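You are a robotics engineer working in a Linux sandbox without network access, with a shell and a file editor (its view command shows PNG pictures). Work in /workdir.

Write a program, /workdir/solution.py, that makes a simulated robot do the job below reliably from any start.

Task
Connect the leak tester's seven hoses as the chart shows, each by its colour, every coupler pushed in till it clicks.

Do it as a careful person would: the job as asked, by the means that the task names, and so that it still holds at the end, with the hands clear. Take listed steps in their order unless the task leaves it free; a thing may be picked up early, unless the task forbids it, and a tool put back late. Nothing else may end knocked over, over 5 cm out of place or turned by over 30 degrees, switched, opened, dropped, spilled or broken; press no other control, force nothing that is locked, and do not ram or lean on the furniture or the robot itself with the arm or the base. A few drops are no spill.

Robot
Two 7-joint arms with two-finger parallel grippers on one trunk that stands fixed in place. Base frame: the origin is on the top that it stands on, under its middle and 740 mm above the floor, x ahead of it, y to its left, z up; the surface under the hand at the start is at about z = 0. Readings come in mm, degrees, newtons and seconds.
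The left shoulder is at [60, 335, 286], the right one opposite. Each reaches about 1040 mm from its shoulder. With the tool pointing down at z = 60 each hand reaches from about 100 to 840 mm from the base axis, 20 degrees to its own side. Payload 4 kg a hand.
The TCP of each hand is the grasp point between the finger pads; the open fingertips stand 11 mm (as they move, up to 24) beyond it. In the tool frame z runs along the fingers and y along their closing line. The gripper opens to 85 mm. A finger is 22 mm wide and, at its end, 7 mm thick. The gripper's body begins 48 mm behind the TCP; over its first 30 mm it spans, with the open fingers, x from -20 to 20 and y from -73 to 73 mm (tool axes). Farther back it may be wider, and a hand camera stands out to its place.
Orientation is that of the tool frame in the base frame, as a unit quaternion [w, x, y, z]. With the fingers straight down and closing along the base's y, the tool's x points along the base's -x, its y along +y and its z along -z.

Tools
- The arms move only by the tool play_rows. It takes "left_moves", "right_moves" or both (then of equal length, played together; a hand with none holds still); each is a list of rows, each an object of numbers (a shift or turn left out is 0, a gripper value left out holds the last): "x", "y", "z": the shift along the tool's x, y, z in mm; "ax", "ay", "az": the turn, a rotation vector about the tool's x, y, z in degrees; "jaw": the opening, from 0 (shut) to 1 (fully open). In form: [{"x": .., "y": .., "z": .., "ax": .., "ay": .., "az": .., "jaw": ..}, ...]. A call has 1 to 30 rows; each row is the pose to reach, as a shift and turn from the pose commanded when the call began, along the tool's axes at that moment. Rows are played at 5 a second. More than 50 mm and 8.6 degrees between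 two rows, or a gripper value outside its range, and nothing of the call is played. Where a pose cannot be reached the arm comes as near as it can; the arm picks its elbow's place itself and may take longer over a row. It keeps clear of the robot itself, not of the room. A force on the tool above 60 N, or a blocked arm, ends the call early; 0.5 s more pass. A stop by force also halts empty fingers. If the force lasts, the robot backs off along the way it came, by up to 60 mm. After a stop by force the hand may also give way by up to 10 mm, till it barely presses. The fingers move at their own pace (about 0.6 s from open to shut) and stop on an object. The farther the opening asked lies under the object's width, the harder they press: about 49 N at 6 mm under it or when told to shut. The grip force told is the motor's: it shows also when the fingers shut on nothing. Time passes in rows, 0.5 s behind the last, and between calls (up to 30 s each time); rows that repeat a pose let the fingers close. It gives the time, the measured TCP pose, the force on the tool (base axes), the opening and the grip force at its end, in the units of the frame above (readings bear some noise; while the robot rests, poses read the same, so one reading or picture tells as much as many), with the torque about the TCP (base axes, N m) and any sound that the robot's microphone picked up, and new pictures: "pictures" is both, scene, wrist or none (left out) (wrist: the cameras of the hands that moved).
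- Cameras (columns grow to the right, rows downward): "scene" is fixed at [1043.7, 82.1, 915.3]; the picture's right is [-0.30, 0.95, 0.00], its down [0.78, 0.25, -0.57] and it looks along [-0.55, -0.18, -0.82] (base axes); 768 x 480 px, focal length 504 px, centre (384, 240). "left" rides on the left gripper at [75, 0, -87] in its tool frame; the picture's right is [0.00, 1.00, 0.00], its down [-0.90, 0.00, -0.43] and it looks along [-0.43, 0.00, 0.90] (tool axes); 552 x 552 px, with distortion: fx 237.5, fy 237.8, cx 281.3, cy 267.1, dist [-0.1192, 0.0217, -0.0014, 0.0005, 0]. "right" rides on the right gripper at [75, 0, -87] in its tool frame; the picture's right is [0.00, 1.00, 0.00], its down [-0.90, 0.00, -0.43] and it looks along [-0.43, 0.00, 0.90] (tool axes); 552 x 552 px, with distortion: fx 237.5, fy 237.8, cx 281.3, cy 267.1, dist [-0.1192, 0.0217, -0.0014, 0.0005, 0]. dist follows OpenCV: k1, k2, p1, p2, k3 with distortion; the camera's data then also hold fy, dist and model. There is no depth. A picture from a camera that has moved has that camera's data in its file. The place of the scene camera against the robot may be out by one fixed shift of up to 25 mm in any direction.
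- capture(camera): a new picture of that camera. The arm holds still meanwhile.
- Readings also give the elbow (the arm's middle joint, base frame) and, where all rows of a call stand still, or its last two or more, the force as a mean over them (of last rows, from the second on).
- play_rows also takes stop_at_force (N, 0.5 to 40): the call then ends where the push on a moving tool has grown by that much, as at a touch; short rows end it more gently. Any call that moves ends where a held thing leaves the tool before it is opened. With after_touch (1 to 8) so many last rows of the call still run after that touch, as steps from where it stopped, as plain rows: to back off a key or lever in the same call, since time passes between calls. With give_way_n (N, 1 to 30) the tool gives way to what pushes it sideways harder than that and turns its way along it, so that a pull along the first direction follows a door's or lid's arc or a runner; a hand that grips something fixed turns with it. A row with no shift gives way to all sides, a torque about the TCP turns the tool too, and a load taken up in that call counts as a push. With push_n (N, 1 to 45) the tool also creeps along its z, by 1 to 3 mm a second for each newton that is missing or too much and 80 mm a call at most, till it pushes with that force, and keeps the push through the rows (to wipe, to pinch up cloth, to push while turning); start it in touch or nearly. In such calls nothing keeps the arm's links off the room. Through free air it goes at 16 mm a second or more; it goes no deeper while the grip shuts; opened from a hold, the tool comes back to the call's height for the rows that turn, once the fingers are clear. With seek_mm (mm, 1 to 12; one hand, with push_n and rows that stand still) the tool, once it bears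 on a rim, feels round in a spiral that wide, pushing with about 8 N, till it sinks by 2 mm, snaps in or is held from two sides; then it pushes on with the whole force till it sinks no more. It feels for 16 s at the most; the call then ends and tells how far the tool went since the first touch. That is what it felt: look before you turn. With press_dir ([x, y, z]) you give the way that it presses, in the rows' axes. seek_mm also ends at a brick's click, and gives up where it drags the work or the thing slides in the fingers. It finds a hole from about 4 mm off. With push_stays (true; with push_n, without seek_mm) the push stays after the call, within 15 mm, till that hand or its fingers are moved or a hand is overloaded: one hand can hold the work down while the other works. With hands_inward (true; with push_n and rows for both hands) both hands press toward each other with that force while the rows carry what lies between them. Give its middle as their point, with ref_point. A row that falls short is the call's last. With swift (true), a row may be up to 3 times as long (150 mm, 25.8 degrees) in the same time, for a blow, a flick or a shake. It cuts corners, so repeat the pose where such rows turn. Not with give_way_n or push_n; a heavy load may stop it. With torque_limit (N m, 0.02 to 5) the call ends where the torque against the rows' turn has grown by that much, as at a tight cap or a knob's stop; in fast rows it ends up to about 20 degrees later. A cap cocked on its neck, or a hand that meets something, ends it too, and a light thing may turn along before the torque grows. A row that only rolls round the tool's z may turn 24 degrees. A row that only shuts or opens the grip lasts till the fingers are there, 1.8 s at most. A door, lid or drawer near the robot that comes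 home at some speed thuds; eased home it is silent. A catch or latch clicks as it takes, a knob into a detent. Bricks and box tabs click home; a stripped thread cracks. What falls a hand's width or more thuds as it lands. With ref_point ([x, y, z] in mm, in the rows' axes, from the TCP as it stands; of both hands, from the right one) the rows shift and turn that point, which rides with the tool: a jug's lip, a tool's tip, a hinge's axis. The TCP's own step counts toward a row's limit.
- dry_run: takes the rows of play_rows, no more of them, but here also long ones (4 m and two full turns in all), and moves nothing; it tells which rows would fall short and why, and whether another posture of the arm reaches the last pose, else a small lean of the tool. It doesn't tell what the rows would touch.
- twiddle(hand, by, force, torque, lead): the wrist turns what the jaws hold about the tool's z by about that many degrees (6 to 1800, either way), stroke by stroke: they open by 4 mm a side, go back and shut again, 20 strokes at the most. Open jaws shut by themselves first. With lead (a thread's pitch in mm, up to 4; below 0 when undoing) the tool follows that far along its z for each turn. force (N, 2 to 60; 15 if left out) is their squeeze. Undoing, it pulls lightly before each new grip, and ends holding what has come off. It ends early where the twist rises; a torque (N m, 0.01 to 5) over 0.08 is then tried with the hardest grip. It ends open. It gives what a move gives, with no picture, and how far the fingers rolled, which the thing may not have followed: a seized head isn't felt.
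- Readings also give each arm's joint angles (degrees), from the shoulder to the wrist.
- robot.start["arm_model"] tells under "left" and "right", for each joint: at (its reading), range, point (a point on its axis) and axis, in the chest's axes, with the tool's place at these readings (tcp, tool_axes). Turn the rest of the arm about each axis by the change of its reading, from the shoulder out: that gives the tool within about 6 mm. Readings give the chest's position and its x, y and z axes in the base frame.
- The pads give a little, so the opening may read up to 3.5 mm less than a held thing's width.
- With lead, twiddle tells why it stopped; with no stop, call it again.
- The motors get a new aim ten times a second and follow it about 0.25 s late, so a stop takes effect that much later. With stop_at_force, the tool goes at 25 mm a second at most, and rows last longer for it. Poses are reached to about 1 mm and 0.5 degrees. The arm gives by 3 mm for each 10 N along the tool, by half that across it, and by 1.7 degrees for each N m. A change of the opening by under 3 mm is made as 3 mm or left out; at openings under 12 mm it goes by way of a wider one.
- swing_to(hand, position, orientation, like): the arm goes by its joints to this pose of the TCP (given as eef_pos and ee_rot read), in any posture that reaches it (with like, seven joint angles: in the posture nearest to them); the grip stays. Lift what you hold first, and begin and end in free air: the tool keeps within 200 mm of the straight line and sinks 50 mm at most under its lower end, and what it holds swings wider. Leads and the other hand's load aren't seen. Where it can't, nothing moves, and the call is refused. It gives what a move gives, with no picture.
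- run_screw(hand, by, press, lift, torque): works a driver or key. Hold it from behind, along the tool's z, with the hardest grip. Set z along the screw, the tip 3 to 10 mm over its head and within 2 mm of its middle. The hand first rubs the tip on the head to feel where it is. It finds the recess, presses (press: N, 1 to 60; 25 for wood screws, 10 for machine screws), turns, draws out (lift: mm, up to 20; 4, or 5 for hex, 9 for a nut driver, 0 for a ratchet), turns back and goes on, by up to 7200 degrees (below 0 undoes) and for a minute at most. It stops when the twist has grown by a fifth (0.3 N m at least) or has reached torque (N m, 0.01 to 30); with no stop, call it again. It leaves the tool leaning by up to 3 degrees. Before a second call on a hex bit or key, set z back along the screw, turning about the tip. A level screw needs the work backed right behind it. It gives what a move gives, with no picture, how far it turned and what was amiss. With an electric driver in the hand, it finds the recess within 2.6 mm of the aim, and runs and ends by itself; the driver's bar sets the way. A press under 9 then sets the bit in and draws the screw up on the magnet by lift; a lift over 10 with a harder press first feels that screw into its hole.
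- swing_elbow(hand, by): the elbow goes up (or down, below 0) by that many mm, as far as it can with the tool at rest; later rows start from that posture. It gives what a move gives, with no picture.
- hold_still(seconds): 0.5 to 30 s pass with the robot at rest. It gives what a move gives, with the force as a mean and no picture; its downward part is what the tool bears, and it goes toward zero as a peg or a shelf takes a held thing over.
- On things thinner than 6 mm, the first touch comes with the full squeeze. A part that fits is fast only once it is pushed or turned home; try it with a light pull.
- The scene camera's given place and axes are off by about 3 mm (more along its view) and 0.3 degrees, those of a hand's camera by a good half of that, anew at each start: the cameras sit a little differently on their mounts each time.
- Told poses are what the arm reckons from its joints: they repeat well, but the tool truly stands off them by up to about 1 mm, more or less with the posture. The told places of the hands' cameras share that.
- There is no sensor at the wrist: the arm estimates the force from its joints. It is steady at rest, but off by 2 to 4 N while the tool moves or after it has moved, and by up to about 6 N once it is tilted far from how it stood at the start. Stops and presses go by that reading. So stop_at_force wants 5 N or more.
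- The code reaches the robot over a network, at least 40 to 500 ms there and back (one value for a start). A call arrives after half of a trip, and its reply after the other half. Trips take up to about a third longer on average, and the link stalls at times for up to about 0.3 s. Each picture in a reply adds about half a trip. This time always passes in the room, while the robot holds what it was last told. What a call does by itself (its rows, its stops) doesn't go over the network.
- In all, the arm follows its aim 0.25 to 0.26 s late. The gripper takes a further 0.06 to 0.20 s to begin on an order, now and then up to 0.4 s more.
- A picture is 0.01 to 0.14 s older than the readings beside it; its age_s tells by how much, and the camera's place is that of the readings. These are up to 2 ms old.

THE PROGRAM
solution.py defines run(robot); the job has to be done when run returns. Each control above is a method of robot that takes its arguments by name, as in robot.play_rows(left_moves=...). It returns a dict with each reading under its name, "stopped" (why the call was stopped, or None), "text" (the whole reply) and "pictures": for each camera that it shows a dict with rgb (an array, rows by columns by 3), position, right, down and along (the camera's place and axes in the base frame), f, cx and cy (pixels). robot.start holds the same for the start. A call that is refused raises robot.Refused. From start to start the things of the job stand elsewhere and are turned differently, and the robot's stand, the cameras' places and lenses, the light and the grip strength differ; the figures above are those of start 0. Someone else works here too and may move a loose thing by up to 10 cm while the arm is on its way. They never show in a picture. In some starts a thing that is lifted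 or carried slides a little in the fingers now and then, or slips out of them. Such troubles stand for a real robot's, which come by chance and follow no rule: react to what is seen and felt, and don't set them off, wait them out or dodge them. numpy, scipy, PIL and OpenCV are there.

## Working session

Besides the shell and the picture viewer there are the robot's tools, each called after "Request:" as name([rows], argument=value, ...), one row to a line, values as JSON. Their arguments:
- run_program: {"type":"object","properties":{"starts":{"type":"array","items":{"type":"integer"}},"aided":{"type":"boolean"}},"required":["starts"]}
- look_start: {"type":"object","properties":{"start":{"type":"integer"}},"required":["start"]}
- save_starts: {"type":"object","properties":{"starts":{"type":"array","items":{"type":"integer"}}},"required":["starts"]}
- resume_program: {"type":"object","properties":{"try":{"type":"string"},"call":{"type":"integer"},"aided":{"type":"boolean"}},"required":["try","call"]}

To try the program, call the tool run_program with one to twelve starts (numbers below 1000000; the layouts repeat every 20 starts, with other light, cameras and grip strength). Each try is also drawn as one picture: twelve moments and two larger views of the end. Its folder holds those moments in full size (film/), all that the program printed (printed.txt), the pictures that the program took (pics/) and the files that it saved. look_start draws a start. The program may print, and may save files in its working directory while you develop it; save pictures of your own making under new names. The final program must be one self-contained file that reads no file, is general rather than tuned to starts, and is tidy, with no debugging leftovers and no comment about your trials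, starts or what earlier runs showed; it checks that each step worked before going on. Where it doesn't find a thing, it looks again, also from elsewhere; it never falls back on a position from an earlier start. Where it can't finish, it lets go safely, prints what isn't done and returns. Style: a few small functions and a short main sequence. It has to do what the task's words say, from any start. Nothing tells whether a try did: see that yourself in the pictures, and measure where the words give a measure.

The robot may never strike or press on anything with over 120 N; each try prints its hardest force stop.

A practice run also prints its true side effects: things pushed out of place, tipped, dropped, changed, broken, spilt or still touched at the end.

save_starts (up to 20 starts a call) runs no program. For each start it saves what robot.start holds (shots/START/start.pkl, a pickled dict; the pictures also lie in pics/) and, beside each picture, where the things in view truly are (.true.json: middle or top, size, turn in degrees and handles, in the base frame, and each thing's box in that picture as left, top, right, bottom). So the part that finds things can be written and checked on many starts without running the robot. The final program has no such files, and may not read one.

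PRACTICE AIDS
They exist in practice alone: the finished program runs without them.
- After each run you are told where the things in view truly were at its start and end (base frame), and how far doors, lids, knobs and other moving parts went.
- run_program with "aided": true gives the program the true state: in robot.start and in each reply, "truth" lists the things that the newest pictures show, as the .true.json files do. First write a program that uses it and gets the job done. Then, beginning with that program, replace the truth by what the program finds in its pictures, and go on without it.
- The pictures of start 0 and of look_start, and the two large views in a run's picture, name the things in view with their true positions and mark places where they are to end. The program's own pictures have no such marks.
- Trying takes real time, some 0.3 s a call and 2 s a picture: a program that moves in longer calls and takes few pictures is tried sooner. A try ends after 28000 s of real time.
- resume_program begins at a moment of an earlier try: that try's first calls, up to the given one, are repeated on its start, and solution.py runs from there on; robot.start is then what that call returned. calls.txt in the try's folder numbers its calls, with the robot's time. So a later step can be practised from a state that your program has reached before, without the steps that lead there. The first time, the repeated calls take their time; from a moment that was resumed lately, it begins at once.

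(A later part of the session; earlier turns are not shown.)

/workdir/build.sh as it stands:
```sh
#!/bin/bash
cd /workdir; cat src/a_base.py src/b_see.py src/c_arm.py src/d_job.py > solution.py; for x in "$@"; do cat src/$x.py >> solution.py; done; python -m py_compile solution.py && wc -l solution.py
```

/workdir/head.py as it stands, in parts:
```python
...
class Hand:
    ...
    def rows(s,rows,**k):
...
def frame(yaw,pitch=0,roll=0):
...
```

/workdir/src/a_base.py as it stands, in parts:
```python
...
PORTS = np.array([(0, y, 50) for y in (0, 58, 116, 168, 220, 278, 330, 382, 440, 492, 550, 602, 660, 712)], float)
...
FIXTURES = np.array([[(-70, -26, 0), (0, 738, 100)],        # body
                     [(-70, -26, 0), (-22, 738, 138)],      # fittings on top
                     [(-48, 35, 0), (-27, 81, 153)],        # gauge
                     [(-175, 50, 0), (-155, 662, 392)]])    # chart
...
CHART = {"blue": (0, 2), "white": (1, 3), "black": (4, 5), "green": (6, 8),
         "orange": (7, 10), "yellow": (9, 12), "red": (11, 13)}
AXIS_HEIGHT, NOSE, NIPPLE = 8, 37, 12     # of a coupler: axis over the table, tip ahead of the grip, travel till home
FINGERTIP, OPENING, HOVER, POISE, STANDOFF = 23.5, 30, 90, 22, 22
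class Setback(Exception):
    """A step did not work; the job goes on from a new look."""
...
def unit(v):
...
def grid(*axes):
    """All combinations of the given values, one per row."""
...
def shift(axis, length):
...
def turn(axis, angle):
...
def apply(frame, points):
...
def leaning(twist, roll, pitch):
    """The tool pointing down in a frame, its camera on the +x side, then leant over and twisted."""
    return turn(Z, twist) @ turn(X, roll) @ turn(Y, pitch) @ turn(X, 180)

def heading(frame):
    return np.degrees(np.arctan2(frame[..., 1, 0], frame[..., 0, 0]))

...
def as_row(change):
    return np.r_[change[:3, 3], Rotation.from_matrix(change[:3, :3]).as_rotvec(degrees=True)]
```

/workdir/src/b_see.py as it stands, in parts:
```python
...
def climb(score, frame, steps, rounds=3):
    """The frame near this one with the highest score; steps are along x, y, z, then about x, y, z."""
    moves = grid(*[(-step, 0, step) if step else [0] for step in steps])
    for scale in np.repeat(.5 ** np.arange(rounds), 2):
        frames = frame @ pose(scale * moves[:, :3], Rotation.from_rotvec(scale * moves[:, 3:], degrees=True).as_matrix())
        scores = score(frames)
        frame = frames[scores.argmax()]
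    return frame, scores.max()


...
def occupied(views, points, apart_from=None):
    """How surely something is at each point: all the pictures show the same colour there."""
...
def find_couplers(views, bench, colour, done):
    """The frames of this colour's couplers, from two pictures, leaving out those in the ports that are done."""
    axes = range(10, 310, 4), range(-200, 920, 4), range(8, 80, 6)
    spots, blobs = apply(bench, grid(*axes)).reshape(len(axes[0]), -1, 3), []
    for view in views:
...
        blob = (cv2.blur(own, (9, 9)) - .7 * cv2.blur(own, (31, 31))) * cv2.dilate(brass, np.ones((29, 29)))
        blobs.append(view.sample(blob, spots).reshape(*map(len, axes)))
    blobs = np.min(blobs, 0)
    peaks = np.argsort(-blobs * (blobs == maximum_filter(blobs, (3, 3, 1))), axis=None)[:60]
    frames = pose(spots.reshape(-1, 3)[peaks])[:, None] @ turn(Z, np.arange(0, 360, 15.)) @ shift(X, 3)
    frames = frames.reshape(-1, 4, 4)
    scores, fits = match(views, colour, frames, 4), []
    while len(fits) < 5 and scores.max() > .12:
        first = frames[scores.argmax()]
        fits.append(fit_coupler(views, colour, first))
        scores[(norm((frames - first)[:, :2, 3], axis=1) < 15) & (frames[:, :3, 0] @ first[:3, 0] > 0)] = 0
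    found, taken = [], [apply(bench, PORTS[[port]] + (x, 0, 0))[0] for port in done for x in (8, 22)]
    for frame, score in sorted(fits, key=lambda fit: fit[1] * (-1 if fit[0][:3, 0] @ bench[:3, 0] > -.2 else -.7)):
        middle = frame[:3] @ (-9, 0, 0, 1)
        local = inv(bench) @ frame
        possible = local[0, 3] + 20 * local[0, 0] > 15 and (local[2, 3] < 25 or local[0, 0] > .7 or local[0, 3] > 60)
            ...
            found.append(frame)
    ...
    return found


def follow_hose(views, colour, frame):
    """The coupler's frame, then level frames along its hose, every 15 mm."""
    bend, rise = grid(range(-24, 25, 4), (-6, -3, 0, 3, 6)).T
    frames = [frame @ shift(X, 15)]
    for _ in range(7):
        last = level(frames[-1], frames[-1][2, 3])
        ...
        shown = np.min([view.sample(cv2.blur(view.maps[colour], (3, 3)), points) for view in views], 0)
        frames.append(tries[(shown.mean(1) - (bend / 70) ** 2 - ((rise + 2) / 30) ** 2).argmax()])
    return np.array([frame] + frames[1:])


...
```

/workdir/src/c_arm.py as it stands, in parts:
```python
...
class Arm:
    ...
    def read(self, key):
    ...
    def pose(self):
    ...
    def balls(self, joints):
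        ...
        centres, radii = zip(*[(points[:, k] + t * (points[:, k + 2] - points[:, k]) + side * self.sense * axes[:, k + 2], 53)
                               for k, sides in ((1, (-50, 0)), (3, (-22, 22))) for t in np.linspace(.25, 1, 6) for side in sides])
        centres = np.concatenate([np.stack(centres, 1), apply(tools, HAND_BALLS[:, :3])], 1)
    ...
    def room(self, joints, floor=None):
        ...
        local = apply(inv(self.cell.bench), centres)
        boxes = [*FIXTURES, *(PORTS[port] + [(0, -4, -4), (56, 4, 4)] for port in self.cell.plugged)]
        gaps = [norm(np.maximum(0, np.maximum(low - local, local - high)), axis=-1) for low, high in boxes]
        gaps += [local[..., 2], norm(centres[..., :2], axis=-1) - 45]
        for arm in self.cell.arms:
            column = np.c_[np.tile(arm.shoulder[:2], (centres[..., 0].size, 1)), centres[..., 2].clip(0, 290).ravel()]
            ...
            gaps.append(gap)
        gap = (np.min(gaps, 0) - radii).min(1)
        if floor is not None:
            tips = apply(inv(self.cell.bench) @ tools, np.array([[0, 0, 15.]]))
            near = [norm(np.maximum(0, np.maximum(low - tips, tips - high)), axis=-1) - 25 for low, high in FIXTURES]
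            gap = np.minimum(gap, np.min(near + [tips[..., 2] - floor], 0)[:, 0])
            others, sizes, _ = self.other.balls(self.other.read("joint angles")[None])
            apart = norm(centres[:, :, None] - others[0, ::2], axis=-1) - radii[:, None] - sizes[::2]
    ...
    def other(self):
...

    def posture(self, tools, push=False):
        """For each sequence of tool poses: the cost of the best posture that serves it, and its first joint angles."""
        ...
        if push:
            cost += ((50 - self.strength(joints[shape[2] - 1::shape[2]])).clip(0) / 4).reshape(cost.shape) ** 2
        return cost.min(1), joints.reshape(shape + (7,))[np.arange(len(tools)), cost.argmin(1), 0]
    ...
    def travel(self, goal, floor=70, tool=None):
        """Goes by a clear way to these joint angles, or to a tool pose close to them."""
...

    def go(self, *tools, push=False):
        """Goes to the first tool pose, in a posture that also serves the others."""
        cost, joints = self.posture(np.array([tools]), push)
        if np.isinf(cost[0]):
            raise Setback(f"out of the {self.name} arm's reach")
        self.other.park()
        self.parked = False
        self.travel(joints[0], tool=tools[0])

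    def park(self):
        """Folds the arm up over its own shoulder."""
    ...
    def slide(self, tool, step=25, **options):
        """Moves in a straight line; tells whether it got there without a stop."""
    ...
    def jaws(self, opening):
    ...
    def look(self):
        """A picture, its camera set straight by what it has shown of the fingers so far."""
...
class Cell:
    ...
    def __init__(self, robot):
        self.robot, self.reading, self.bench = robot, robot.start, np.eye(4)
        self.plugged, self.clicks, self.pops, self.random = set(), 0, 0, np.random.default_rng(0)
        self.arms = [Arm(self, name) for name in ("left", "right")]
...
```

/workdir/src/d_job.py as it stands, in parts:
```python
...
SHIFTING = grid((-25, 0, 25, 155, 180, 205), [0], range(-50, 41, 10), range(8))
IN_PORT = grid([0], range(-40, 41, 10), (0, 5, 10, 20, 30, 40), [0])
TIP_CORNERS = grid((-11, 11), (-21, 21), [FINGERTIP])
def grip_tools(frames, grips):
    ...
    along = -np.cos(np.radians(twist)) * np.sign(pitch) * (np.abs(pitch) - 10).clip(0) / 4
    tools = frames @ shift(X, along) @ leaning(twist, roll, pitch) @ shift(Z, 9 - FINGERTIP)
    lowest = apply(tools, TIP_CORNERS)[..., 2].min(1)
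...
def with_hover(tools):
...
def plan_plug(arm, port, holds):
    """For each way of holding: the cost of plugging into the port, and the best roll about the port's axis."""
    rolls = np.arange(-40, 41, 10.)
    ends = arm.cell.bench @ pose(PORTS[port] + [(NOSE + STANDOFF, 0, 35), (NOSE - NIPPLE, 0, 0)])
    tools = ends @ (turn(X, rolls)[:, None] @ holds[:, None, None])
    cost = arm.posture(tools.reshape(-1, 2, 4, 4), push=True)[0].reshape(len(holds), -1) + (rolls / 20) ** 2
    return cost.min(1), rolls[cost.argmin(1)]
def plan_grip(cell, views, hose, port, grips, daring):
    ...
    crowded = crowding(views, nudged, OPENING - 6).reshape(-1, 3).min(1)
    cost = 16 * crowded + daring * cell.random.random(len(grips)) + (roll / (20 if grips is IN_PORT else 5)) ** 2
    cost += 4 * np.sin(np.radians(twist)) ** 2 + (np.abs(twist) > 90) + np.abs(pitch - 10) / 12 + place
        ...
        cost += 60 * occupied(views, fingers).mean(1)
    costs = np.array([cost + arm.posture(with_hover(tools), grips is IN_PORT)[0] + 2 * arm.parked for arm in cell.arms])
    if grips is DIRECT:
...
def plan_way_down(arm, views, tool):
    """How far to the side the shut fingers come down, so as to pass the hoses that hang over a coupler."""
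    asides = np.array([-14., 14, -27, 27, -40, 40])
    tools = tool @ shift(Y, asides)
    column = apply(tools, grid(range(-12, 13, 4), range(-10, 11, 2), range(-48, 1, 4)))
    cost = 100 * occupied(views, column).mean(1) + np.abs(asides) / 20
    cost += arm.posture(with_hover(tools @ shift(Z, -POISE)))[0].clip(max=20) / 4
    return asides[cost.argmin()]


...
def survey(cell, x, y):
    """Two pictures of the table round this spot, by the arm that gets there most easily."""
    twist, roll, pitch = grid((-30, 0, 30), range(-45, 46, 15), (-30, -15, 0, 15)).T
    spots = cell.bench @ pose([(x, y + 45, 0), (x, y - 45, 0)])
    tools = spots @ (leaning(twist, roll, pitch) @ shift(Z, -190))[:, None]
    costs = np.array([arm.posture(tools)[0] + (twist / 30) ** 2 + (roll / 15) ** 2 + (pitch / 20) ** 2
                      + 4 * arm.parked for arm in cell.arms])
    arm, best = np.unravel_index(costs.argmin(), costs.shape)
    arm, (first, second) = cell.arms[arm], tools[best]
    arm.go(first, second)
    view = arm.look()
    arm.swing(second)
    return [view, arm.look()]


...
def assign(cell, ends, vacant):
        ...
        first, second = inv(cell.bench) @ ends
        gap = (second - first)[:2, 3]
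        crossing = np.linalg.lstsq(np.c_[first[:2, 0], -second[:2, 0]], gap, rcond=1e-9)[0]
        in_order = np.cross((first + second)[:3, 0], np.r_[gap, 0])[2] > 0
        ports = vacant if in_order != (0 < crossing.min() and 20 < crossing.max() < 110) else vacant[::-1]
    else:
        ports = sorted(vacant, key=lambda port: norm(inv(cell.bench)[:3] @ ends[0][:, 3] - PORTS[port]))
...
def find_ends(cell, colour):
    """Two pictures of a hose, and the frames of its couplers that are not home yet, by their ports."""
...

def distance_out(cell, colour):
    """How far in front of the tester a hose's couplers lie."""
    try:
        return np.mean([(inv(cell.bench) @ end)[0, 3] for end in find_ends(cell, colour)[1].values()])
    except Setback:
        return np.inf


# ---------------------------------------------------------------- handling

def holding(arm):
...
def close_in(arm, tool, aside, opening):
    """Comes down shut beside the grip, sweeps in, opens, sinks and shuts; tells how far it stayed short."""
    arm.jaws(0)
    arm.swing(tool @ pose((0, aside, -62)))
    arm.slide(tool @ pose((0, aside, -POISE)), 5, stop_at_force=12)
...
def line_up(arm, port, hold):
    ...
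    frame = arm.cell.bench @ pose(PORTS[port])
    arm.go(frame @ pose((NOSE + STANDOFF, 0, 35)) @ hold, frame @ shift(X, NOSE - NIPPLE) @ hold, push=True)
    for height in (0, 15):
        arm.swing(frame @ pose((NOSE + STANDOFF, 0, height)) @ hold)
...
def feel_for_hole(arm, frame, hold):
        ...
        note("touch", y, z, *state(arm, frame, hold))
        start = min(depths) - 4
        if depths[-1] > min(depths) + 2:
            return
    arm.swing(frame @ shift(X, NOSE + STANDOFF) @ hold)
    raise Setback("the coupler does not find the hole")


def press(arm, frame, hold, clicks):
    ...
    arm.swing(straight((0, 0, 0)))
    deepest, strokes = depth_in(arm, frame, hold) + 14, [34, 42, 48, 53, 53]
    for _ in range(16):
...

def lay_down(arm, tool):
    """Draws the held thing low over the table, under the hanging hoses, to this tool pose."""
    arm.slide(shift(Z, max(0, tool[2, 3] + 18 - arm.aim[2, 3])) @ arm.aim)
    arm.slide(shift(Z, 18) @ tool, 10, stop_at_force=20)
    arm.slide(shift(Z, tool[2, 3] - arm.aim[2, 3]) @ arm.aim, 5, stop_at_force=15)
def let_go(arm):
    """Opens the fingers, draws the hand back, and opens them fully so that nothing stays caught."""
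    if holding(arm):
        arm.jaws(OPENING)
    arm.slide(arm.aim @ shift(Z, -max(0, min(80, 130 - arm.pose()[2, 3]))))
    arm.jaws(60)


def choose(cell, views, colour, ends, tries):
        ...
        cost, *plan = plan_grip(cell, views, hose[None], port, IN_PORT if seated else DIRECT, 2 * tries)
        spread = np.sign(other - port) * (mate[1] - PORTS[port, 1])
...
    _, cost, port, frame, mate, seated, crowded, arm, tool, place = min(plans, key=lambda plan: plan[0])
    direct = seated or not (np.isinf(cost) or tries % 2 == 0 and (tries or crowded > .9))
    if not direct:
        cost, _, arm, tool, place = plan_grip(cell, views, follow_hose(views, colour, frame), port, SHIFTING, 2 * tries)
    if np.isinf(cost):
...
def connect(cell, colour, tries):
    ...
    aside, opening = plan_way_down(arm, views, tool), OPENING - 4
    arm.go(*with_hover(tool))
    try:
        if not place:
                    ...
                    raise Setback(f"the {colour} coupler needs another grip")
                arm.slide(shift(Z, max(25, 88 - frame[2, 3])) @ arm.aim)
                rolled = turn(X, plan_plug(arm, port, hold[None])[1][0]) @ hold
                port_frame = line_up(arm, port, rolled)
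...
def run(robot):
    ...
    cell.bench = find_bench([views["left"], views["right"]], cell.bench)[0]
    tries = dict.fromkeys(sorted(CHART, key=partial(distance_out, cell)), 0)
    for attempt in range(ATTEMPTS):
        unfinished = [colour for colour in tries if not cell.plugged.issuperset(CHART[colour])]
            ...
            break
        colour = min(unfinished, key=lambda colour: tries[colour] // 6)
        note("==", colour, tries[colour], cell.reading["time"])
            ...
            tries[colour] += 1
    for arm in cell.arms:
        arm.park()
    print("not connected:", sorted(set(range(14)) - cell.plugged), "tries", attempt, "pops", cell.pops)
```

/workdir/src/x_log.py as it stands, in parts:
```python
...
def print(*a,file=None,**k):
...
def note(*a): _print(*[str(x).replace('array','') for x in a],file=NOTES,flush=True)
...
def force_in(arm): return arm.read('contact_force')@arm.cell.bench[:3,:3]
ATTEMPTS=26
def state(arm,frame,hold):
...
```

```bash
cd /workdir; rm -rf old/src_v3; cp -r src old/src_v3; python - <<'E'
def edit(p,*pairs):
    s=open(p).read()
    for a,b in pairs:
        assert s.count(a)==1,(p,a,s.count(a))
        s=s.replace(a,b)
    open(p,'w').write(s)
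edit('src/a_base.py',
('''    return turn(Z, twist) @ turn(X, roll) @ turn(Y, pitch) @ turn(X, 180)

def''','''    return turn(Z, twist) @ turn(X, roll) @ turn(Y, pitch) @ turn(X, 180)


def'''),
('''.as_rotvec(degrees=True)]
''','''.as_rotvec(degrees=True)]


def as_pose(rows):
    return pose(rows[..., :3], Rotation.from_rotvec(rows[..., 3:], degrees=True).as_matrix())


def box_gaps(points, boxes):
    """How far each point is from the nearest of these boxes."""
    return np.min([norm(np.maximum(low - points, points - high).clip(0), axis=-1) for low, high in boxes], 0)
'''))
edit('src/b_see.py',
("frames = frame @ pose(scale * moves[:, :3], Rotation.from_rotvec(scale * moves[:, 3:], degrees=True).as_matrix())","frames = frame @ as_pose(scale * moves)"),
('''    for frame, score in sorted(fits, key=lambda fit: fit[1] * (-1 if fit[0][:3, 0] @ bench[:3, 0] > -.2 else -.7)):
''','''    for frame, score in sorted(fits, key=lambda fit: -fit[1] * (1 + follow_hose(views, colour, fit[0])[1]) * (8 + fit[0][:3, 0] @ bench[:3, 0])):
'''),
('''"""The coupler's frame, then level frames along its hose, every 15 mm."""''','''"""The coupler's frame, then level frames along its hose, every 15 mm; and how much of the hose shows there."""'''),
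('''    frames = [frame @ shift(X, 15)]
''','''    frames, clarity = [frame @ shift(X, 15)], []
'''),
('''        frames.append(tries[(shown.mean(1) - (bend / 70) ** 2 - ((rise + 2) / 30) ** 2).argmax()])
    return np.array([frame] + frames[1:])
''','''        scores = shown.mean(1) - (bend / 70) ** 2 - ((rise + 2) / 30) ** 2
        frames.append(tries[scores.argmax()])
        clarity.append(scores.max())
    return np.array([frame] + frames[1:]), np.mean(clarity[:4])
'''))
edit('src/c_arm.py',
("for k, sides in ((1, (-50, 0)), (3, (-22, 22)))","for k, sides in ((1, (0, 50)), (3, (-22, 22)))"),
('''        boxes = [*FIXTURES, *(PORTS[port] + [(0, -4, -4), (56, 4, 4)] for port in self.cell.plugged)]
        gaps = [norm(np.maximum(0, np.maximum(low - local, local - high)), axis=-1) for low, high in boxes]
        gaps += [local[..., 2], norm(centres[..., :2], axis=-1) - 45]
''','''        boxes = [*FIXTURES, *(PORTS[port] + [(0, -4, -4), (56, 4, 4)] for port in self.cell.plugged)]
        gaps = [box_gaps(local, boxes), local[..., 2], norm(centres[..., :2], axis=-1) - 45]
'''),
('''        gap = (np.min(gaps, 0) - radii).min(1)
        if floor is not None:
            tips = apply(inv(self.cell.bench) @ tools, np.array([[0, 0, 15.]]))
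            near = [norm(np.maximum(0, np.maximum(low - tips, tips - high)), axis=-1) - 25 for low, high in FIXTURES]
            gap = np.minimum(gap, np.min(near + [tips[..., 2] - floor], 0)[:, 0])
''','''        tips = apply(inv(self.cell.bench) @ tools, grid([0], [0] if floor is None else (-35, 0, 35), [12]))
        gap = np.minimum((np.min(gaps, 0) - radii).min(1), box_gaps(tips, FIXTURES).min(1) - 13)
        if floor is not None:
            gap = np.min([gap, box_gaps(tips, FIXTURES[-1:]).min(1) - 40, tips[:, 1, 2] - floor], 0)
'''),
("def posture(self, tools, push=False):","def posture(self, tools, push=0):"),
("cost += ((50 - self.strength","cost += push * ((50 - self.strength"),
('''    def go(self, *tools, push=False):
        """Goes to the first tool pose, in a posture that also serves the others."""
        cost, joints = self.posture(np.array([tools]), push)
        if np.isinf(cost[0]):
            raise Setback(f"out of the {self.name} arm's reach")
        self.other.park()
        self.parked = False
        self.travel(joints[0], tool=tools[0])
''','''    def joints_for(self, tools, push):
        cost, joints = self.posture(np.array([tools]), push)
        if np.isinf(cost[0]):
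            raise Setback(f"out of the {self.name} arm's reach")
        return joints[0]

    def go(self, *tools, push=0):
        """Goes to the first tool pose, in a posture that also serves the others."""
        goal = self.joints_for(tools, push)
        self.other.park()
        self.parked = False
        self.travel(goal, tool=tools[0])

    def carry(self, *tools):
        """Takes a held thing straight to the first tool pose, in a posture that can push at the last."""
        aim, start = self.aim, self.read("joint angles")
        change, swing = as_row(inv(aim) @ tools[0]), self.joints_for(tools, 1) - start
        if np.abs(swing).max() > 170:
            raise Setback("the hand would have to turn over")
        for part in np.linspace(0, 1, 2 + int(max(norm(change[:3]) / 25, np.abs(swing).max() / 20)))[1:]:
            self.swing(aim @ as_pose(part * change), start + part * swing)
            if norm(self.read("contact_force")) > 15:
                raise Setback("the hose is caught")
'''),
("self.plugged, self.clicks, self.pops, self.random","self.plugged, self.clicks, self.pops, self.random"))
edit('src/d_job.py',
("IN_PORT = grid([0], range(-40, 41, 10),","IN_PORT = grid([0], range(-48, 49, 8),"),
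("shift(Z, 9 - FINGERTIP)","shift(Z, 10 - FINGERTIP)"),
("rolls = np.arange(-40, 41, 10.)","rolls = np.arange(-45, 46, 9.)"),
("push=True)[0].reshape(len(holds), -1) + (rolls / 20) ** 2","1)[0].reshape(len(holds), -1) + (rolls / 24) ** 2"),
("(roll / (20 if grips is IN_PORT else 5))","(roll / (30 if grips is IN_PORT else 5))"),
("arm.posture(with_hover(tools), grips is IN_PORT)[0]","arm.posture(with_hover(tools), 4 * (grips is IN_PORT))[0]"),
('''    """How far to the side the shut fingers come down, so as to pass the hoses that hang over a coupler."""
    asides = np.array([-14., 14, -27, 27, -40, 40])
    tools = tool @ shift(Y, asides)
    column = apply(tools, grid(range(-12, 13, 4), range(-10, 11, 2), range(-48, 1, 4)))
    cost = 100 * occupied(views, column).mean(1) + np.abs(asides) / 20
    cost += arm.posture(with_hover(tools @ shift(Z, -POISE)))[0].clip(max=20) / 4
    return asides[cost.argmin()]
''','''    """How far to the side the shut fingers come down, so as to pass the hoses that hang over a coupler; else 0."""
    asides = np.array([-14., 14, -27, 27, -40, 40])
    tools = tool @ shift(Y, asides)
    column = apply(tools, grid(range(-12, 13, 4), range(-10, 11, 2), range(-48, 1, 4)))
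    taken = occupied(views, column).mean(1)
    cost = 100 * taken + np.abs(asides) / 20 + arm.posture(with_hover(tools @ shift(Z, -POISE)))[0].clip(max=20) / 4
    note("way down", (100 * taken))
    return asides[cost.argmin()] if taken[:2].max() > .003 else 0
'''),
('''    """Two pictures of the table round this spot, by the arm that gets there most easily."""
    twist, roll, pitch = grid((-30, 0, 30), range(-45, 46, 15), (-30, -15, 0, 15)).T
    spots = cell.bench @ pose([(x, y + 45, 0), (x, y - 45, 0)])
    tools = spots @ (leaning(twist, roll, pitch) @ shift(Z, -190))[:, None]
''','''    """Three pictures of the table round this spot, by the arm that gets there most easily."""
    twist, roll, pitch = grid((-30, 0, 30), range(-45, 46, 15), (-30, -15, 0, 15)).T
    places = pose([(0, 45, 0), (0, 0, 0), (0, -45, 0)]) @ turn(Y, np.array([0., 18, 0])) @ shift(Z, np.array([-190., -205, -190]))
    tools = cell.bench @ pose((x, y, 0)) @ leaning(twist, roll, pitch)[:, None] @ places
'''),
('''    arm, (first, second) = cell.arms[arm], tools[best]
    arm.go(first, second)
    view = arm.look()
    arm.swing(second)
    return [view, arm.look()]
''','''    arm, views = cell.arms[arm], []
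    arm.go(*tools[best])
    for tool in tools[best]:
        if views:
            arm.swing(tool)
        views.append(arm.look())
    return views
'''),
('''        gap = (second - first)[:2, 3]
        crossing = np.linalg.lstsq(np.c_[first[:2, 0], -second[:2, 0]], gap, rcond=1e-9)[0]
        in_order = np.cross((first + second)[:3, 0], np.r_[gap, 0])[2] > 0
        ports = vacant if in_order != (0 < crossing.min() and 20 < crossing.max() < 110) else vacant[::-1]
''','''        ports = vacant if np.cross((first + second)[:3, 0], (second - first)[:3, 3])[2] > 0 else vacant[::-1]
'''),
('''def distance_out(cell, colour):
    """How far in front of the tester a hose's couplers lie."""
    try:
        return np.mean([(inv(cell.bench) @ end)[0, 3] for end in find_ends(cell, colour)[1].values()])
    except Setback:
        return np.inf


''',''),
('''    """Comes down shut beside the grip, sweeps in, opens, sinks and shuts; tells how far it stayed short."""
    arm.jaws(0)
''','''    """Comes down, if need be shut beside the grip and sweeping in, sinks and shuts; tells how far it stayed short."""
    arm.jaws(0 if aside else opening)
'''),
("    arm.go(frame @ pose((NOSE + STANDOFF, 0, 35)) @ hold, frame @ shift(X, NOSE - NIPPLE) @ hold, push=True)\n",
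 "    arm.carry(frame @ pose((NOSE + STANDOFF, 0, 35)) @ hold, frame @ shift(X, NOSE - NIPPLE) @ hold)\n"),
('''        start = min(depths) - 4
        if depths[-1] > min(depths) + 2:
            return
''','''        start = min(depths) - 4
        if depths[-1] > 17:
            break
        if depths[-1] > min(depths) + 2:
            return
'''),
("[34, 42, 48, 53, 53]","[34, 42, 48, 53, 55]"),
('''def lay_down(arm, tool):''','''def lift(arm, frame):
    """Draws the held coupler's nose out from under whatever covers it, then lifts it above the ports."""
    back = pose(25 * frame[:3, 0] * (1, 1, 0) + 6 * Z) @ arm.aim
    if arm.posture(back[None, None])[0] < 8:
        arm.slide(back, stop_at_force=15)
    if not arm.slide(shift(Z, max(25, 82 - frame[2, 3])) @ arm.aim, stop_at_force=15):
        raise Setback("the hose is caught")


def lay_down(arm, tool):'''),
("    arm.slide(shift(Z, max(0, tool[2, 3] + 18 - arm.aim[2, 3])) @ arm.aim)\n","    arm.slide(shift(Z, max(0, tool[2, 3] + 18 - arm.aim[2, 3])) @ arm.aim, stop_at_force=15)\n"),
('''    """Opens the fingers, draws the hand back, and opens them fully so that nothing stays caught."""
    if holding(arm):
        arm.jaws(OPENING)
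    arm.slide(arm.aim @ shift(Z, -max(0, min(80, 130 - arm.pose()[2, 3]))))
    arm.jaws(60)
''','''    """Opens the fingers and rises clear of the hoses, working the hand free if one of them holds it back."""
    if holding(arm):
        arm.jaws(OPENING)
    for opening in (60, 85, 10) * 4:
        free = arm.slide(arm.aim @ shift(Z, -np.clip(120 - arm.aim[2, 3], 0, 70)), stop_at_force=12)
        arm.jaws(60 if free else opening)
        if free and arm.slide(shift(Z, max(1, 200 - arm.aim[2, 3])) @ arm.aim, stop_at_force=12):
            return
        slack = 20 * unit(arm.read("contact_force") + 1e-3) + arm.cell.random.normal(0, 12, 3) * (1, 1, 0)
        note("caught", force_in(arm), slack)
        arm.slide(pose(slack) @ arm.aim @ turn(Z, arm.cell.random.normal(0, 15)), stop_at_force=15)
'''),
('''        spread = np.sign(other - port) * (mate[1] - PORTS[port, 1])
        plans.append((min(cost, 30) + max(0, 115 - spread) / 6 + 4 * tries * cell.random.random() - 99 * seated, cost, port, hose, mate, seated, *plan))
''','''        spread = np.sign(other - port) * (mate[1] - PORTS[port, 1])
        landing = PORTS[port, 1] + np.sign(other - port) * max(spread, 70)
        covered = sum(np.exp(-((landing - PORTS[done, 1]) / 35) ** 2) for done in cell.plugged)
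        rank = min(cost, 25) + 15 * covered + max(0, 115 - spread) / 12 + 4 * tries * cell.random.random() - 99 * seated
        plans.append((rank, cost, port, hose, mate, seated, *plan))
'''),
("follow_hose(views, colour, frame), port","follow_hose(views, colour, frame)[0], port"),
("    arm.go(*with_hover(tool))\n","    arm.go(*with_hover(tool), push=4 * seated)\n"),
("                arm.slide(shift(Z, max(25, 88 - frame[2, 3])) @ arm.aim)\n","                lift(arm, frame)\n"),
('''    tries = dict.fromkeys(sorted(CHART, key=partial(distance_out, cell)), 0)
''','''    beside = max(apply(inv(cell.bench), np.array([arm.shoulder for arm in cell.arms])), key=lambda shoulder: shoulder[0])
    tries = dict.fromkeys(sorted(CHART, key=CHART.get, reverse=bool(beside[1] < PORTS[:, 1].mean())), 0)
'''),
("tries[colour] // 6","tries[colour] // 8"),
('''    for arm in cell.arms:
        arm.park()
''','''    for arm in cell.arms:
        try:
            arm.park()
        except Setback as setback:
            print(setback)
'''))
edit('src/x_log.py',("ATTEMPTS=26","ATTEMPTS=36"))
E
python z3.py | grep -v "^3 [1-9] \|^0 [0-9] \|^11 [0-9] " | grep -v ", [2-9][0-9], ar"
```

```text
0 left [(616, -3, array([ 67., -14.]))] leant []
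1 left [(136, -9, array([66.,  1.]))] leant []
2 left [(384, -5, array([68., -2.]))] leant []
3 right [(247, 12, array([62.,  0.]))] leant []
4 left [(475, -6, array([66., -2.]))] leant []
5 left [(517, 0, array([65., -2.]))] leant []
6 left [(578, 11, array([61., 37.]))] leant []
7 left [(570, -3, array([66., -1.]))] leant []
8 left [(444, 0, array([65.,  0.]))] leant []
11 left [(548, -1, array([ 74., -53.]))] leant []
11 right [(167, -17, array([ 56., -38.]))] leant [-17, -15, -14, -14, -8, -6, 2]
0 10   l 43 r5 p0 sw37 (42)  r 57 r25 p15 sw30 (57)
0 11   l 42 r10 p0 sw37 (41)  r 48 r15 p40 sw-52 (47)
0 12   l 42 r10 p0 sw37 (42)  r 45 r25 p15 sw-15 (45)
0 13   l 42 r10 p0 sw30 (42)  -
3 0   l 35 r-25 p5 sw15 (35)  r 42 r-10 p0 sw-30 (42)
3 10   l 124 r-15 p15 sw-22 (124)  r 42 r-5 p0 sw30 (42)
3 11   l 122 r-5 p10 sw-15 (122)  r 43 r5 p0 sw37 (42)
3 12   l 80 r0 p20 sw-22 (80)  r 41 r5 p0 sw30 (41)
3 13   l 69 r-10 p40 sw-45 (68)  r 41 r0 p0 sw22 (41)
11 10   l 46 r-10 p0 sw-37 (44)  r 41 r0 p0 sw7 (41)
11 11   l 47 r5 p40 sw-60 (44)  r 38 r10 p0 sw7 (38)
11 12   l 46 r15 p40 sw-45 (43)  r 35 r10 p0 sw-7 (35)
11 13   l 46 r-35 p30 sw52 (46)  -
```

```bash
cd /workdir && ls && wc -l src/*.py && cat build.sh && cat src/a_base.py
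```

```text
__pycache__
benches.pkl
build.sh
caps.py
dev.py
fake.py
head.py
kin.py
layouts.pkl
lib.py
mont.py
nt.sh
old
p1.py
p2.py
p3.py
p4.py
p5.py
p6.py
p7.py
p8.py
pics
pr.py
q1.py
q2.py
r1.py
r2.py
r3.py
runs
shots
solution.py
src
start0
t1.py
t2.py
t3.py
t4.py
t5.py
t6.py
t7.py
t8.py
t9.py
v
z1.py
z2.py
z3.py
z4.py
   95 src/a_base.py
  198 src/b_see.py
  228 src/c_arm.py
  368 src/d_job.py
   43 src/x_exp.py
   41 src/x_log.py
   21 src/x_survey.py
  994 total
#!/bin/bash
cd /workdir; cat src/a_base.py src/b_see.py src/c_arm.py src/d_job.py > solution.py; for x in "$@"; do cat src/$x.py >> solution.py; done; python -m py_compile solution.py && wc -l solution.py
"""Connects the leak tester's seven hoses.

Lengths are in mm, angles in degrees, poses are 4 x 4 matrices in the base frame.
Bench frame: origin on the table under the first port, x out of the tester's face, y along the ports, z up.
Coupler frame: origin on its axis where the sleeve is gripped, x toward the hose.
"""
from functools import partial

import cv2
import numpy as np
from numpy.linalg import inv, norm
from scipy.ndimage import maximum_filter, percentile_filter
from scipy.spatial.transform import Rotation

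X, Y, Z = np.eye(3)

# The tester, in the bench frame.
PORTS = np.array([(0, y, 50) for y in (0, 58, 116, 168, 220, 278, 330, 382, 440, 492, 550, 602, 660, 712)], float)
MODULES = {"blue": (90, 246), "green": (414, 518), "orange": (524, 628)}
FIXTURES = np.array([[(-70, -26, 0), (0, 738, 100)],        # body
                     [(-70, -26, 0), (-22, 738, 138)],      # fittings on top
                     [(-48, 35, 0), (-27, 81, 153)],        # gauge
                     [(-175, 50, 0), (-155, 662, 392)]])    # chart

# The chart: the two ports of each hose.
CHART = {"blue": (0, 2), "white": (1, 3), "black": (4, 5), "green": (6, 8),
         "orange": (7, 10), "yellow": (9, 12), "red": (11, 13)}

AXIS_HEIGHT, NOSE, NIPPLE = 8, 37, 12     # of a coupler: axis over the table, tip ahead of the grip, travel till home
FINGERTIP, OPENING, HOVER, POISE, STANDOFF = 23.5, 30, 90, 22, 22


class Setback(Exception):
    """A step did not work; the job goes on from a new look."""


# ---------------------------------------------------------------- geometry

def unit(v):
    return v / norm(v, axis=-1, keepdims=True)


def grid(*axes):
    """All combinations of the given values, one per row."""
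    return np.stack(np.meshgrid(*axes, indexing="ij"), -1).reshape(-1, len(axes)).astype(float)


def pose(position=(0, 0, 0), rotation=np.eye(3)):
    position = np.asarray(position, float)
    result = np.tile(np.eye(4), np.broadcast_shapes(position.shape[:-1], rotation.shape[:-2]) + (1, 1))
    result[..., :3, :3], result[..., :3, 3] = rotation, position
    return result


def shift(axis, length):
    return pose(np.multiply.outer(length, axis))


def turn(axis, angle):
    cross = np.cross(np.eye(3), axis)
    angle = np.radians(angle)[..., None, None]
    return pose(rotation=np.eye(3) + np.sin(angle) * cross + (1 - np.cos(angle)) * cross @ cross)


def apply(frame, points):
    return points @ frame[..., :3, :3].swapaxes(-1, -2) + frame[..., None, :3, 3]


def leaning(twist, roll, pitch):
    """The tool pointing down in a frame, its camera on the +x side, then leant over and twisted."""
    return turn(Z, twist) @ turn(X, roll) @ turn(Y, pitch) @ turn(X, 180)


def heading(frame):
    return np.degrees(np.arctan2(frame[..., 1, 0], frame[..., 0, 0]))


def level(frame, height):
    """The frame laid flat at this height."""
    return pose(np.r_[frame[:2, 3], height]) @ turn(Z, heading(frame))


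def as_row(change):
    return np.r_[change[:3, 3], Rotation.from_matrix(change[:3, :3]).as_rotvec(degrees=True)]


def as_pose(rows):
    return pose(rows[..., :3], Rotation.from_rotvec(rows[..., 3:], degrees=True).as_matrix())


def box_gaps(points, boxes):
    """How far each point is from the nearest of these boxes."""
    return np.min([norm(np.maximum(low - points, points - high).clip(0), axis=-1) for low, high in boxes], 0)
```

```bash
cd /workdir && cat src/b_see.py
```

```text
# ---------------------------------------------------------------- seeing

class View:
    """A picture with its camera."""

    def __init__(self, picture):
        self.rgb = picture["rgb"].astype(np.float32)
        self.pose = pose(picture["position"], np.c_[picture["right"], picture["down"], picture["along"]])
        self.focal = np.array([picture["f"], picture.get("fy", picture["f"])])
        self.centre = np.array([picture["cx"], picture["cy"]])
        self.dist = np.array(picture.get("dist", np.zeros(5)), float)

    def pixels(self, points):
        local = apply(inv(self.pose), points)
        x, y = np.moveaxis(local[..., :2] / local[..., 2:].clip(1), -1, 0).clip(-2, 2)
        k1, k2, p1, p2, k3 = self.dist
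        r2 = x * x + y * y
        gain = 1 + r2 * (k1 + r2 * (k2 + r2 * k3))
        bent = [x * gain + 2 * p1 * x * y + p2 * (r2 + 2 * x * x), y * gain + 2 * p2 * x * y + p1 * (r2 + 2 * y * y)]
        return (np.stack(bent, -1) * self.focal + self.centre).astype(np.float32)

    def sample(self, image, points):
        """The image's values at a 2-D array of points; 0 outside the picture."""
        return cv2.remap(image, self.pixels(points), None, cv2.INTER_LINEAR)


def module_colours(view):
    """How blue, green and orange each pixel is."""
    red, green, blue = np.moveaxis(cv2.GaussianBlur(view.rgb, (0, 0), 1), 2, 0)
    excess = [10 * np.minimum(blue - red, 1.5 * (blue - green)), 16 * np.minimum(green - red, 4 * (green - blue)),
              8 * np.minimum(red - blue, 1.6 * (red - green))]
    return (np.stack(excess, -1) / (red + green + blue + 40)[..., None] - .6).clip(0, 1)


def find_bench(views, guess=None):
    """The bench frame that lays the tester's coloured modules over the pictures, and how well it does."""
    points = np.array([(x, y, z) for y in np.arange(40, 700, 18.) for x, z in ((0, 20), (0, 80), (-12, 100), (-58, 100), (25, 0))])
    inside = [(low < points[:, 1]) & (points[:, 1] < high) & (points[:, 0] <= 0) for low, high in MODULES.values()]
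    weights, images = np.where(inside, 1, -.15).T, [module_colours(view) for view in views]

    def best(frames):
        scores = sum((view.sample(image, apply(frames, points)) * weights).sum((1, 2)) for view, image in zip(views, images))
        return frames[scores.argmax()], scores.max()

    middle = shift(Y, PORTS[:, 1].mean())
    if guess is None:
        places = pose(grid(range(200, 800, 25), range(-350, 350, 25), [0]))
        guess = max((best(places @ turn(Z, yaw) @ inv(middle)) for yaw in range(-120, 121, 6)), key=lambda b: b[1])[0]
    for size in (8, 4, 2, 1):
        x, y, yaw = size * grid(*[range(-3, 4)] * 3).T
        guess, score = best(guess @ middle @ shift(X, x) @ shift(Y, y) @ turn(Z, yaw / 5) @ inv(middle))
    return guess, score


def climb(score, frame, steps, rounds=3):
    """The frame near this one with the highest score; steps are along x, y, z, then about x, y, z."""
    moves = grid(*[(-step, 0, step) if step else [0] for step in steps])
    for scale in np.repeat(.5 ** np.arange(rounds), 2):
        frames = frame @ as_pose(scale * moves)
        scores = score(frames)
        frame = frames[scores.argmax()]
    return frame, scores.max()


HUES = {"red": (352, 15), "orange": (18, 9), "yellow": (45, 17), "green": (139, 30), "blue": (221, 25)}


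def ramp(value, low, high):
    return ((value - low) / (high - low)).clip(0, 1)


class HandView(View):
    """A hand camera's picture, sorted into the hoses' colours; only what lies ahead of the fingers counts as seen."""

    def __init__(self, picture, bench):
        super().__init__(picture)
        self.seen = np.zeros(self.rgb.shape[:2], np.float32)
        self.seen[2:int(self.centre[1] + .08 * self.focal[1]), 2:-2] = 1
        table = apply(bench, grid(range(20, 280, 10), range(-150, 860, 10), [0]))[None]
        grey = np.median(self.sample(self.rgb, table)[self.sample(self.seen, table) > .9], 0)
        balanced = cv2.GaussianBlur(self.rgb / grey, (0, 0), .6)
        hue, vivid, value = np.moveaxis(cv2.cvtColor(balanced, cv2.COLOR_RGB2HSV), 2, 0)
        self.light = light = balanced.mean(2)
        around = cv2.resize(percentile_filter(light[2::4, 2::4], 70, 29), light.shape[::-1])
        headroom = (252 / grey.mean() / around - 1).clip(.05, .3)
        coloured = ramp(vivid, .2, .45) * ramp(value, .1, .25)
        self.maps = {name: coloured * ramp(np.abs((hue - middle + 180) % 360 - 180), width + 2, width - 2)
                     for name, (middle, width) in HUES.items()}
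        self.maps["white"] = (1 - coloured) * ramp((light / around - 1) / headroom, .15, .6)
        self.maps["black"] = (1 - coloured) * ramp(light / around, .55, .38)
        hoses = {name: cv2.morphologyEx(self.maps[name], cv2.MORPH_TOPHAT, np.ones((13, 13))) * self.seen
                 for name in CHART if name not in ("yellow", "black")}
        self.other_hoses = {colour: np.max([hoses[name] for name in hoses if name != colour], 0) for colour in CHART}
        glint = cv2.morphologyEx(light, cv2.MORPH_TOPHAT, np.ones((7, 7))) / around
        self.maps["steel"] = cv2.dilate((1 - coloured) * ramp(glint, .1, .2), np.ones((5, 5)))
        self.ahead = {name: image * self.seen for name, image in self.maps.items()}


def occupied(views, points, apart_from=None):
    """How surely something is at each point: all the pictures show the same colour there."""
    return np.max([np.min([view.sample(view.ahead[name], points) for view in views], 0)
                   for name in views[0].maps if name != apart_from], 0)


def match(views, colour, frames, step=2):
    """How well a coupler of this colour at each frame explains the pictures, up to 1; other hoses may hide parts of it."""
    along, across = grid(np.arange(-33 + step / 2, 23, step), np.arange(-12 + step / 2, 12, step)).T
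    radius = np.interp(along, [-25.1, -25, 7, 7.1, 15], [0, 8, 8, 4.5, 3])
    height = np.sqrt((radius ** 2 - across ** 2).clip(0))
    sleeve, nut, unlike = (height > 0) & (along > -13), (height > 0) & (along < -13), colour != "yellow"
    own = np.where(sleeve, 1, np.where(nut, -.5 * unlike, -.6)) / sleeve.sum()
    brass = np.where(nut, 1, np.where(sleeve, -.5 * unlike, -.6 * (along < -10))) / nut.sum()
    scores, origin, axis = [], frames[:, None, :3, 3], frames[:, None, :3, 0]
    for view in views:
        side = unit(np.cross(view.pose[:3, 3] - origin, axis))
        points = origin + along[:, None] * axis + across[:, None] * side + height[:, None] * np.cross(axis, side)
        shown, gold, hidden = (view.sample(image, points) for image in (view.ahead[colour], view.ahead["yellow"], view.other_hoses[colour]))
        parts = [(image @ weights).clip(0) / (1 - hidden @ weights.clip(0)).clip(.65) for image, weights in ((shown, own), (gold, brass))]
        scores.append(np.sqrt(parts[0] * parts[1]))
    return np.mean(scores, 0) ** (1 if unlike else 2)


def fit_coupler(views, colour, frame):
    """The best frame near this one and its score; flat on the table, unless the pictures say otherwise."""
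    score = partial(match, views, colour)
    free, free_score = climb(score, frame, (2, 2, 4, 0, 8, 6))
    flat, flat_score = climb(score, level(free, AXIS_HEIGHT), (1, 1, 0, 0, 0, 3))
    return (flat, flat_score) if flat_score > .9 * free_score or free[2, 3] < AXIS_HEIGHT else (free, free_score)


def find_couplers(views, bench, colour, done):
    """The frames of this colour's couplers, from two pictures, leaving out those in the ports that are done."""
    axes = range(10, 310, 4), range(-200, 920, 4), range(8, 80, 6)
    spots, blobs = apply(bench, grid(*axes)).reshape(len(axes[0]), -1, 3), []
    for view in views:
        own, brass = view.ahead[colour], cv2.blur(view.maps["yellow"], (7, 7))
        blob = (cv2.blur(own, (9, 9)) - .7 * cv2.blur(own, (31, 31))) * cv2.dilate(brass, np.ones((29, 29)))
        blobs.append(view.sample(blob, spots).reshape(*map(len, axes)))
    blobs = np.min(blobs, 0)
    peaks = np.argsort(-blobs * (blobs == maximum_filter(blobs, (3, 3, 1))), axis=None)[:60]
    frames = pose(spots.reshape(-1, 3)[peaks])[:, None] @ turn(Z, np.arange(0, 360, 15.)) @ shift(X, 3)
    frames = frames.reshape(-1, 4, 4)
    scores, fits = match(views, colour, frames, 4), []
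    while len(fits) < 5 and scores.max() > .12:
        first = frames[scores.argmax()]
        fits.append(fit_coupler(views, colour, first))
        scores[(norm((frames - first)[:, :2, 3], axis=1) < 15) & (frames[:, :3, 0] @ first[:3, 0] > 0)] = 0
    found, taken = [], [apply(bench, PORTS[[port]] + (x, 0, 0))[0] for port in done for x in (8, 22)]
    for frame, score in sorted(fits, key=lambda fit: -fit[1] * (1 + follow_hose(views, colour, fit[0])[1]) * (8 + fit[0][:3, 0] @ bench[:3, 0])):
        middle = frame[:3] @ (-9, 0, 0, 1)
        local = inv(bench) @ frame
        possible = local[0, 3] + 20 * local[0, 0] > 15 and (local[2, 3] < 25 or local[0, 0] > .7 or local[0, 3] > 60)
        at_port = norm(local[:3, 3] - PORTS[list(CHART[colour])] - (30, 0, 0), axis=1).min() < 15
        if score > (.3 if at_port else .42) and possible and all(norm(middle - other) > 15 for other in taken):
            found.append(frame)
            taken.append(middle)
    return found


def follow_hose(views, colour, frame):
    """The coupler's frame, then level frames along its hose, every 15 mm; and how much of the hose shows there."""
    bend, rise = grid(range(-24, 25, 4), (-6, -3, 0, 3, 6)).T
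    frames, clarity = [frame @ shift(X, 15)], []
    for _ in range(7):
        last = level(frames[-1], frames[-1][2, 3])
        tries = last @ turn(Z, bend) @ shift(X, 15) @ shift(Z, rise.clip(3 - last[2, 3]))
        points = last[:3, 3] + (tries - last)[:, None, :3, 3] * np.linspace(.3, 1.6, 9)[:, None]
        shown = np.min([view.sample(cv2.blur(view.maps[colour], (3, 3)), points) for view in views], 0)
        scores = shown.mean(1) - (bend / 70) ** 2 - ((rise + 2) / 30) ** 2
        frames.append(tries[scores.argmax()])
        clarity.append(scores.max())
    return np.array([frame] + frames[1:]), np.mean(clarity[:4])


def off_centre(view, frame):
    """How far to the side the camera shows the middle between the fingers that hold a coupler at this frame."""
    points = apply(frame, grid(np.arange(-12, 18, .25), np.arange(-20, 20.1, .25), [5])).reshape(-1, 161, 3)
    patch = cv2.GaussianBlur(view.sample(view.rgb, points), (0, 0), 2)
    edges = norm(np.gradient(np.sqrt(patch + 10), axis=1), axis=2)
    edges = edges.clip(0, np.percentile(edges, 92))
    edges -= edges.mean()
    strips = {fold / 4: edges[:, 20 + fold:141 + fold] for fold in range(-20, 21)}
    return max(strips, key=lambda fold: (strips[fold] * strips[fold][:, ::-1]).sum())


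def find_port(view, frame):
    """The frame of the port near this one, from its dark hole in a brass ring, and how clearly that shows."""
    radius, angle = grid((1, 2.2, 4.4, 5.8, 6.4), np.radians(range(0, 360, 20))).T
    points = np.c_[0 * angle, radius * np.cos(angle), radius * np.sin(angle)]

    def ring(tries):
        brass, light = (view.sample(image, apply(tries, points)) for image in (view.maps["yellow"], view.light))
        rim, hole = light[:, radius > 4].mean(1), light[:, radius < 3].mean(1)
        return brass[:, radius > 5].mean(1) - brass[:, radius < 5].mean(1) + (rim - hole) / (rim + hole + .1)

    tries = frame @ pose(grid(range(-13, 14), range(-9, 10), [0]))
    return climb(ring, tries[ring(tries).argmax()], (.5, .5, 0, 0, 0, 0))
```

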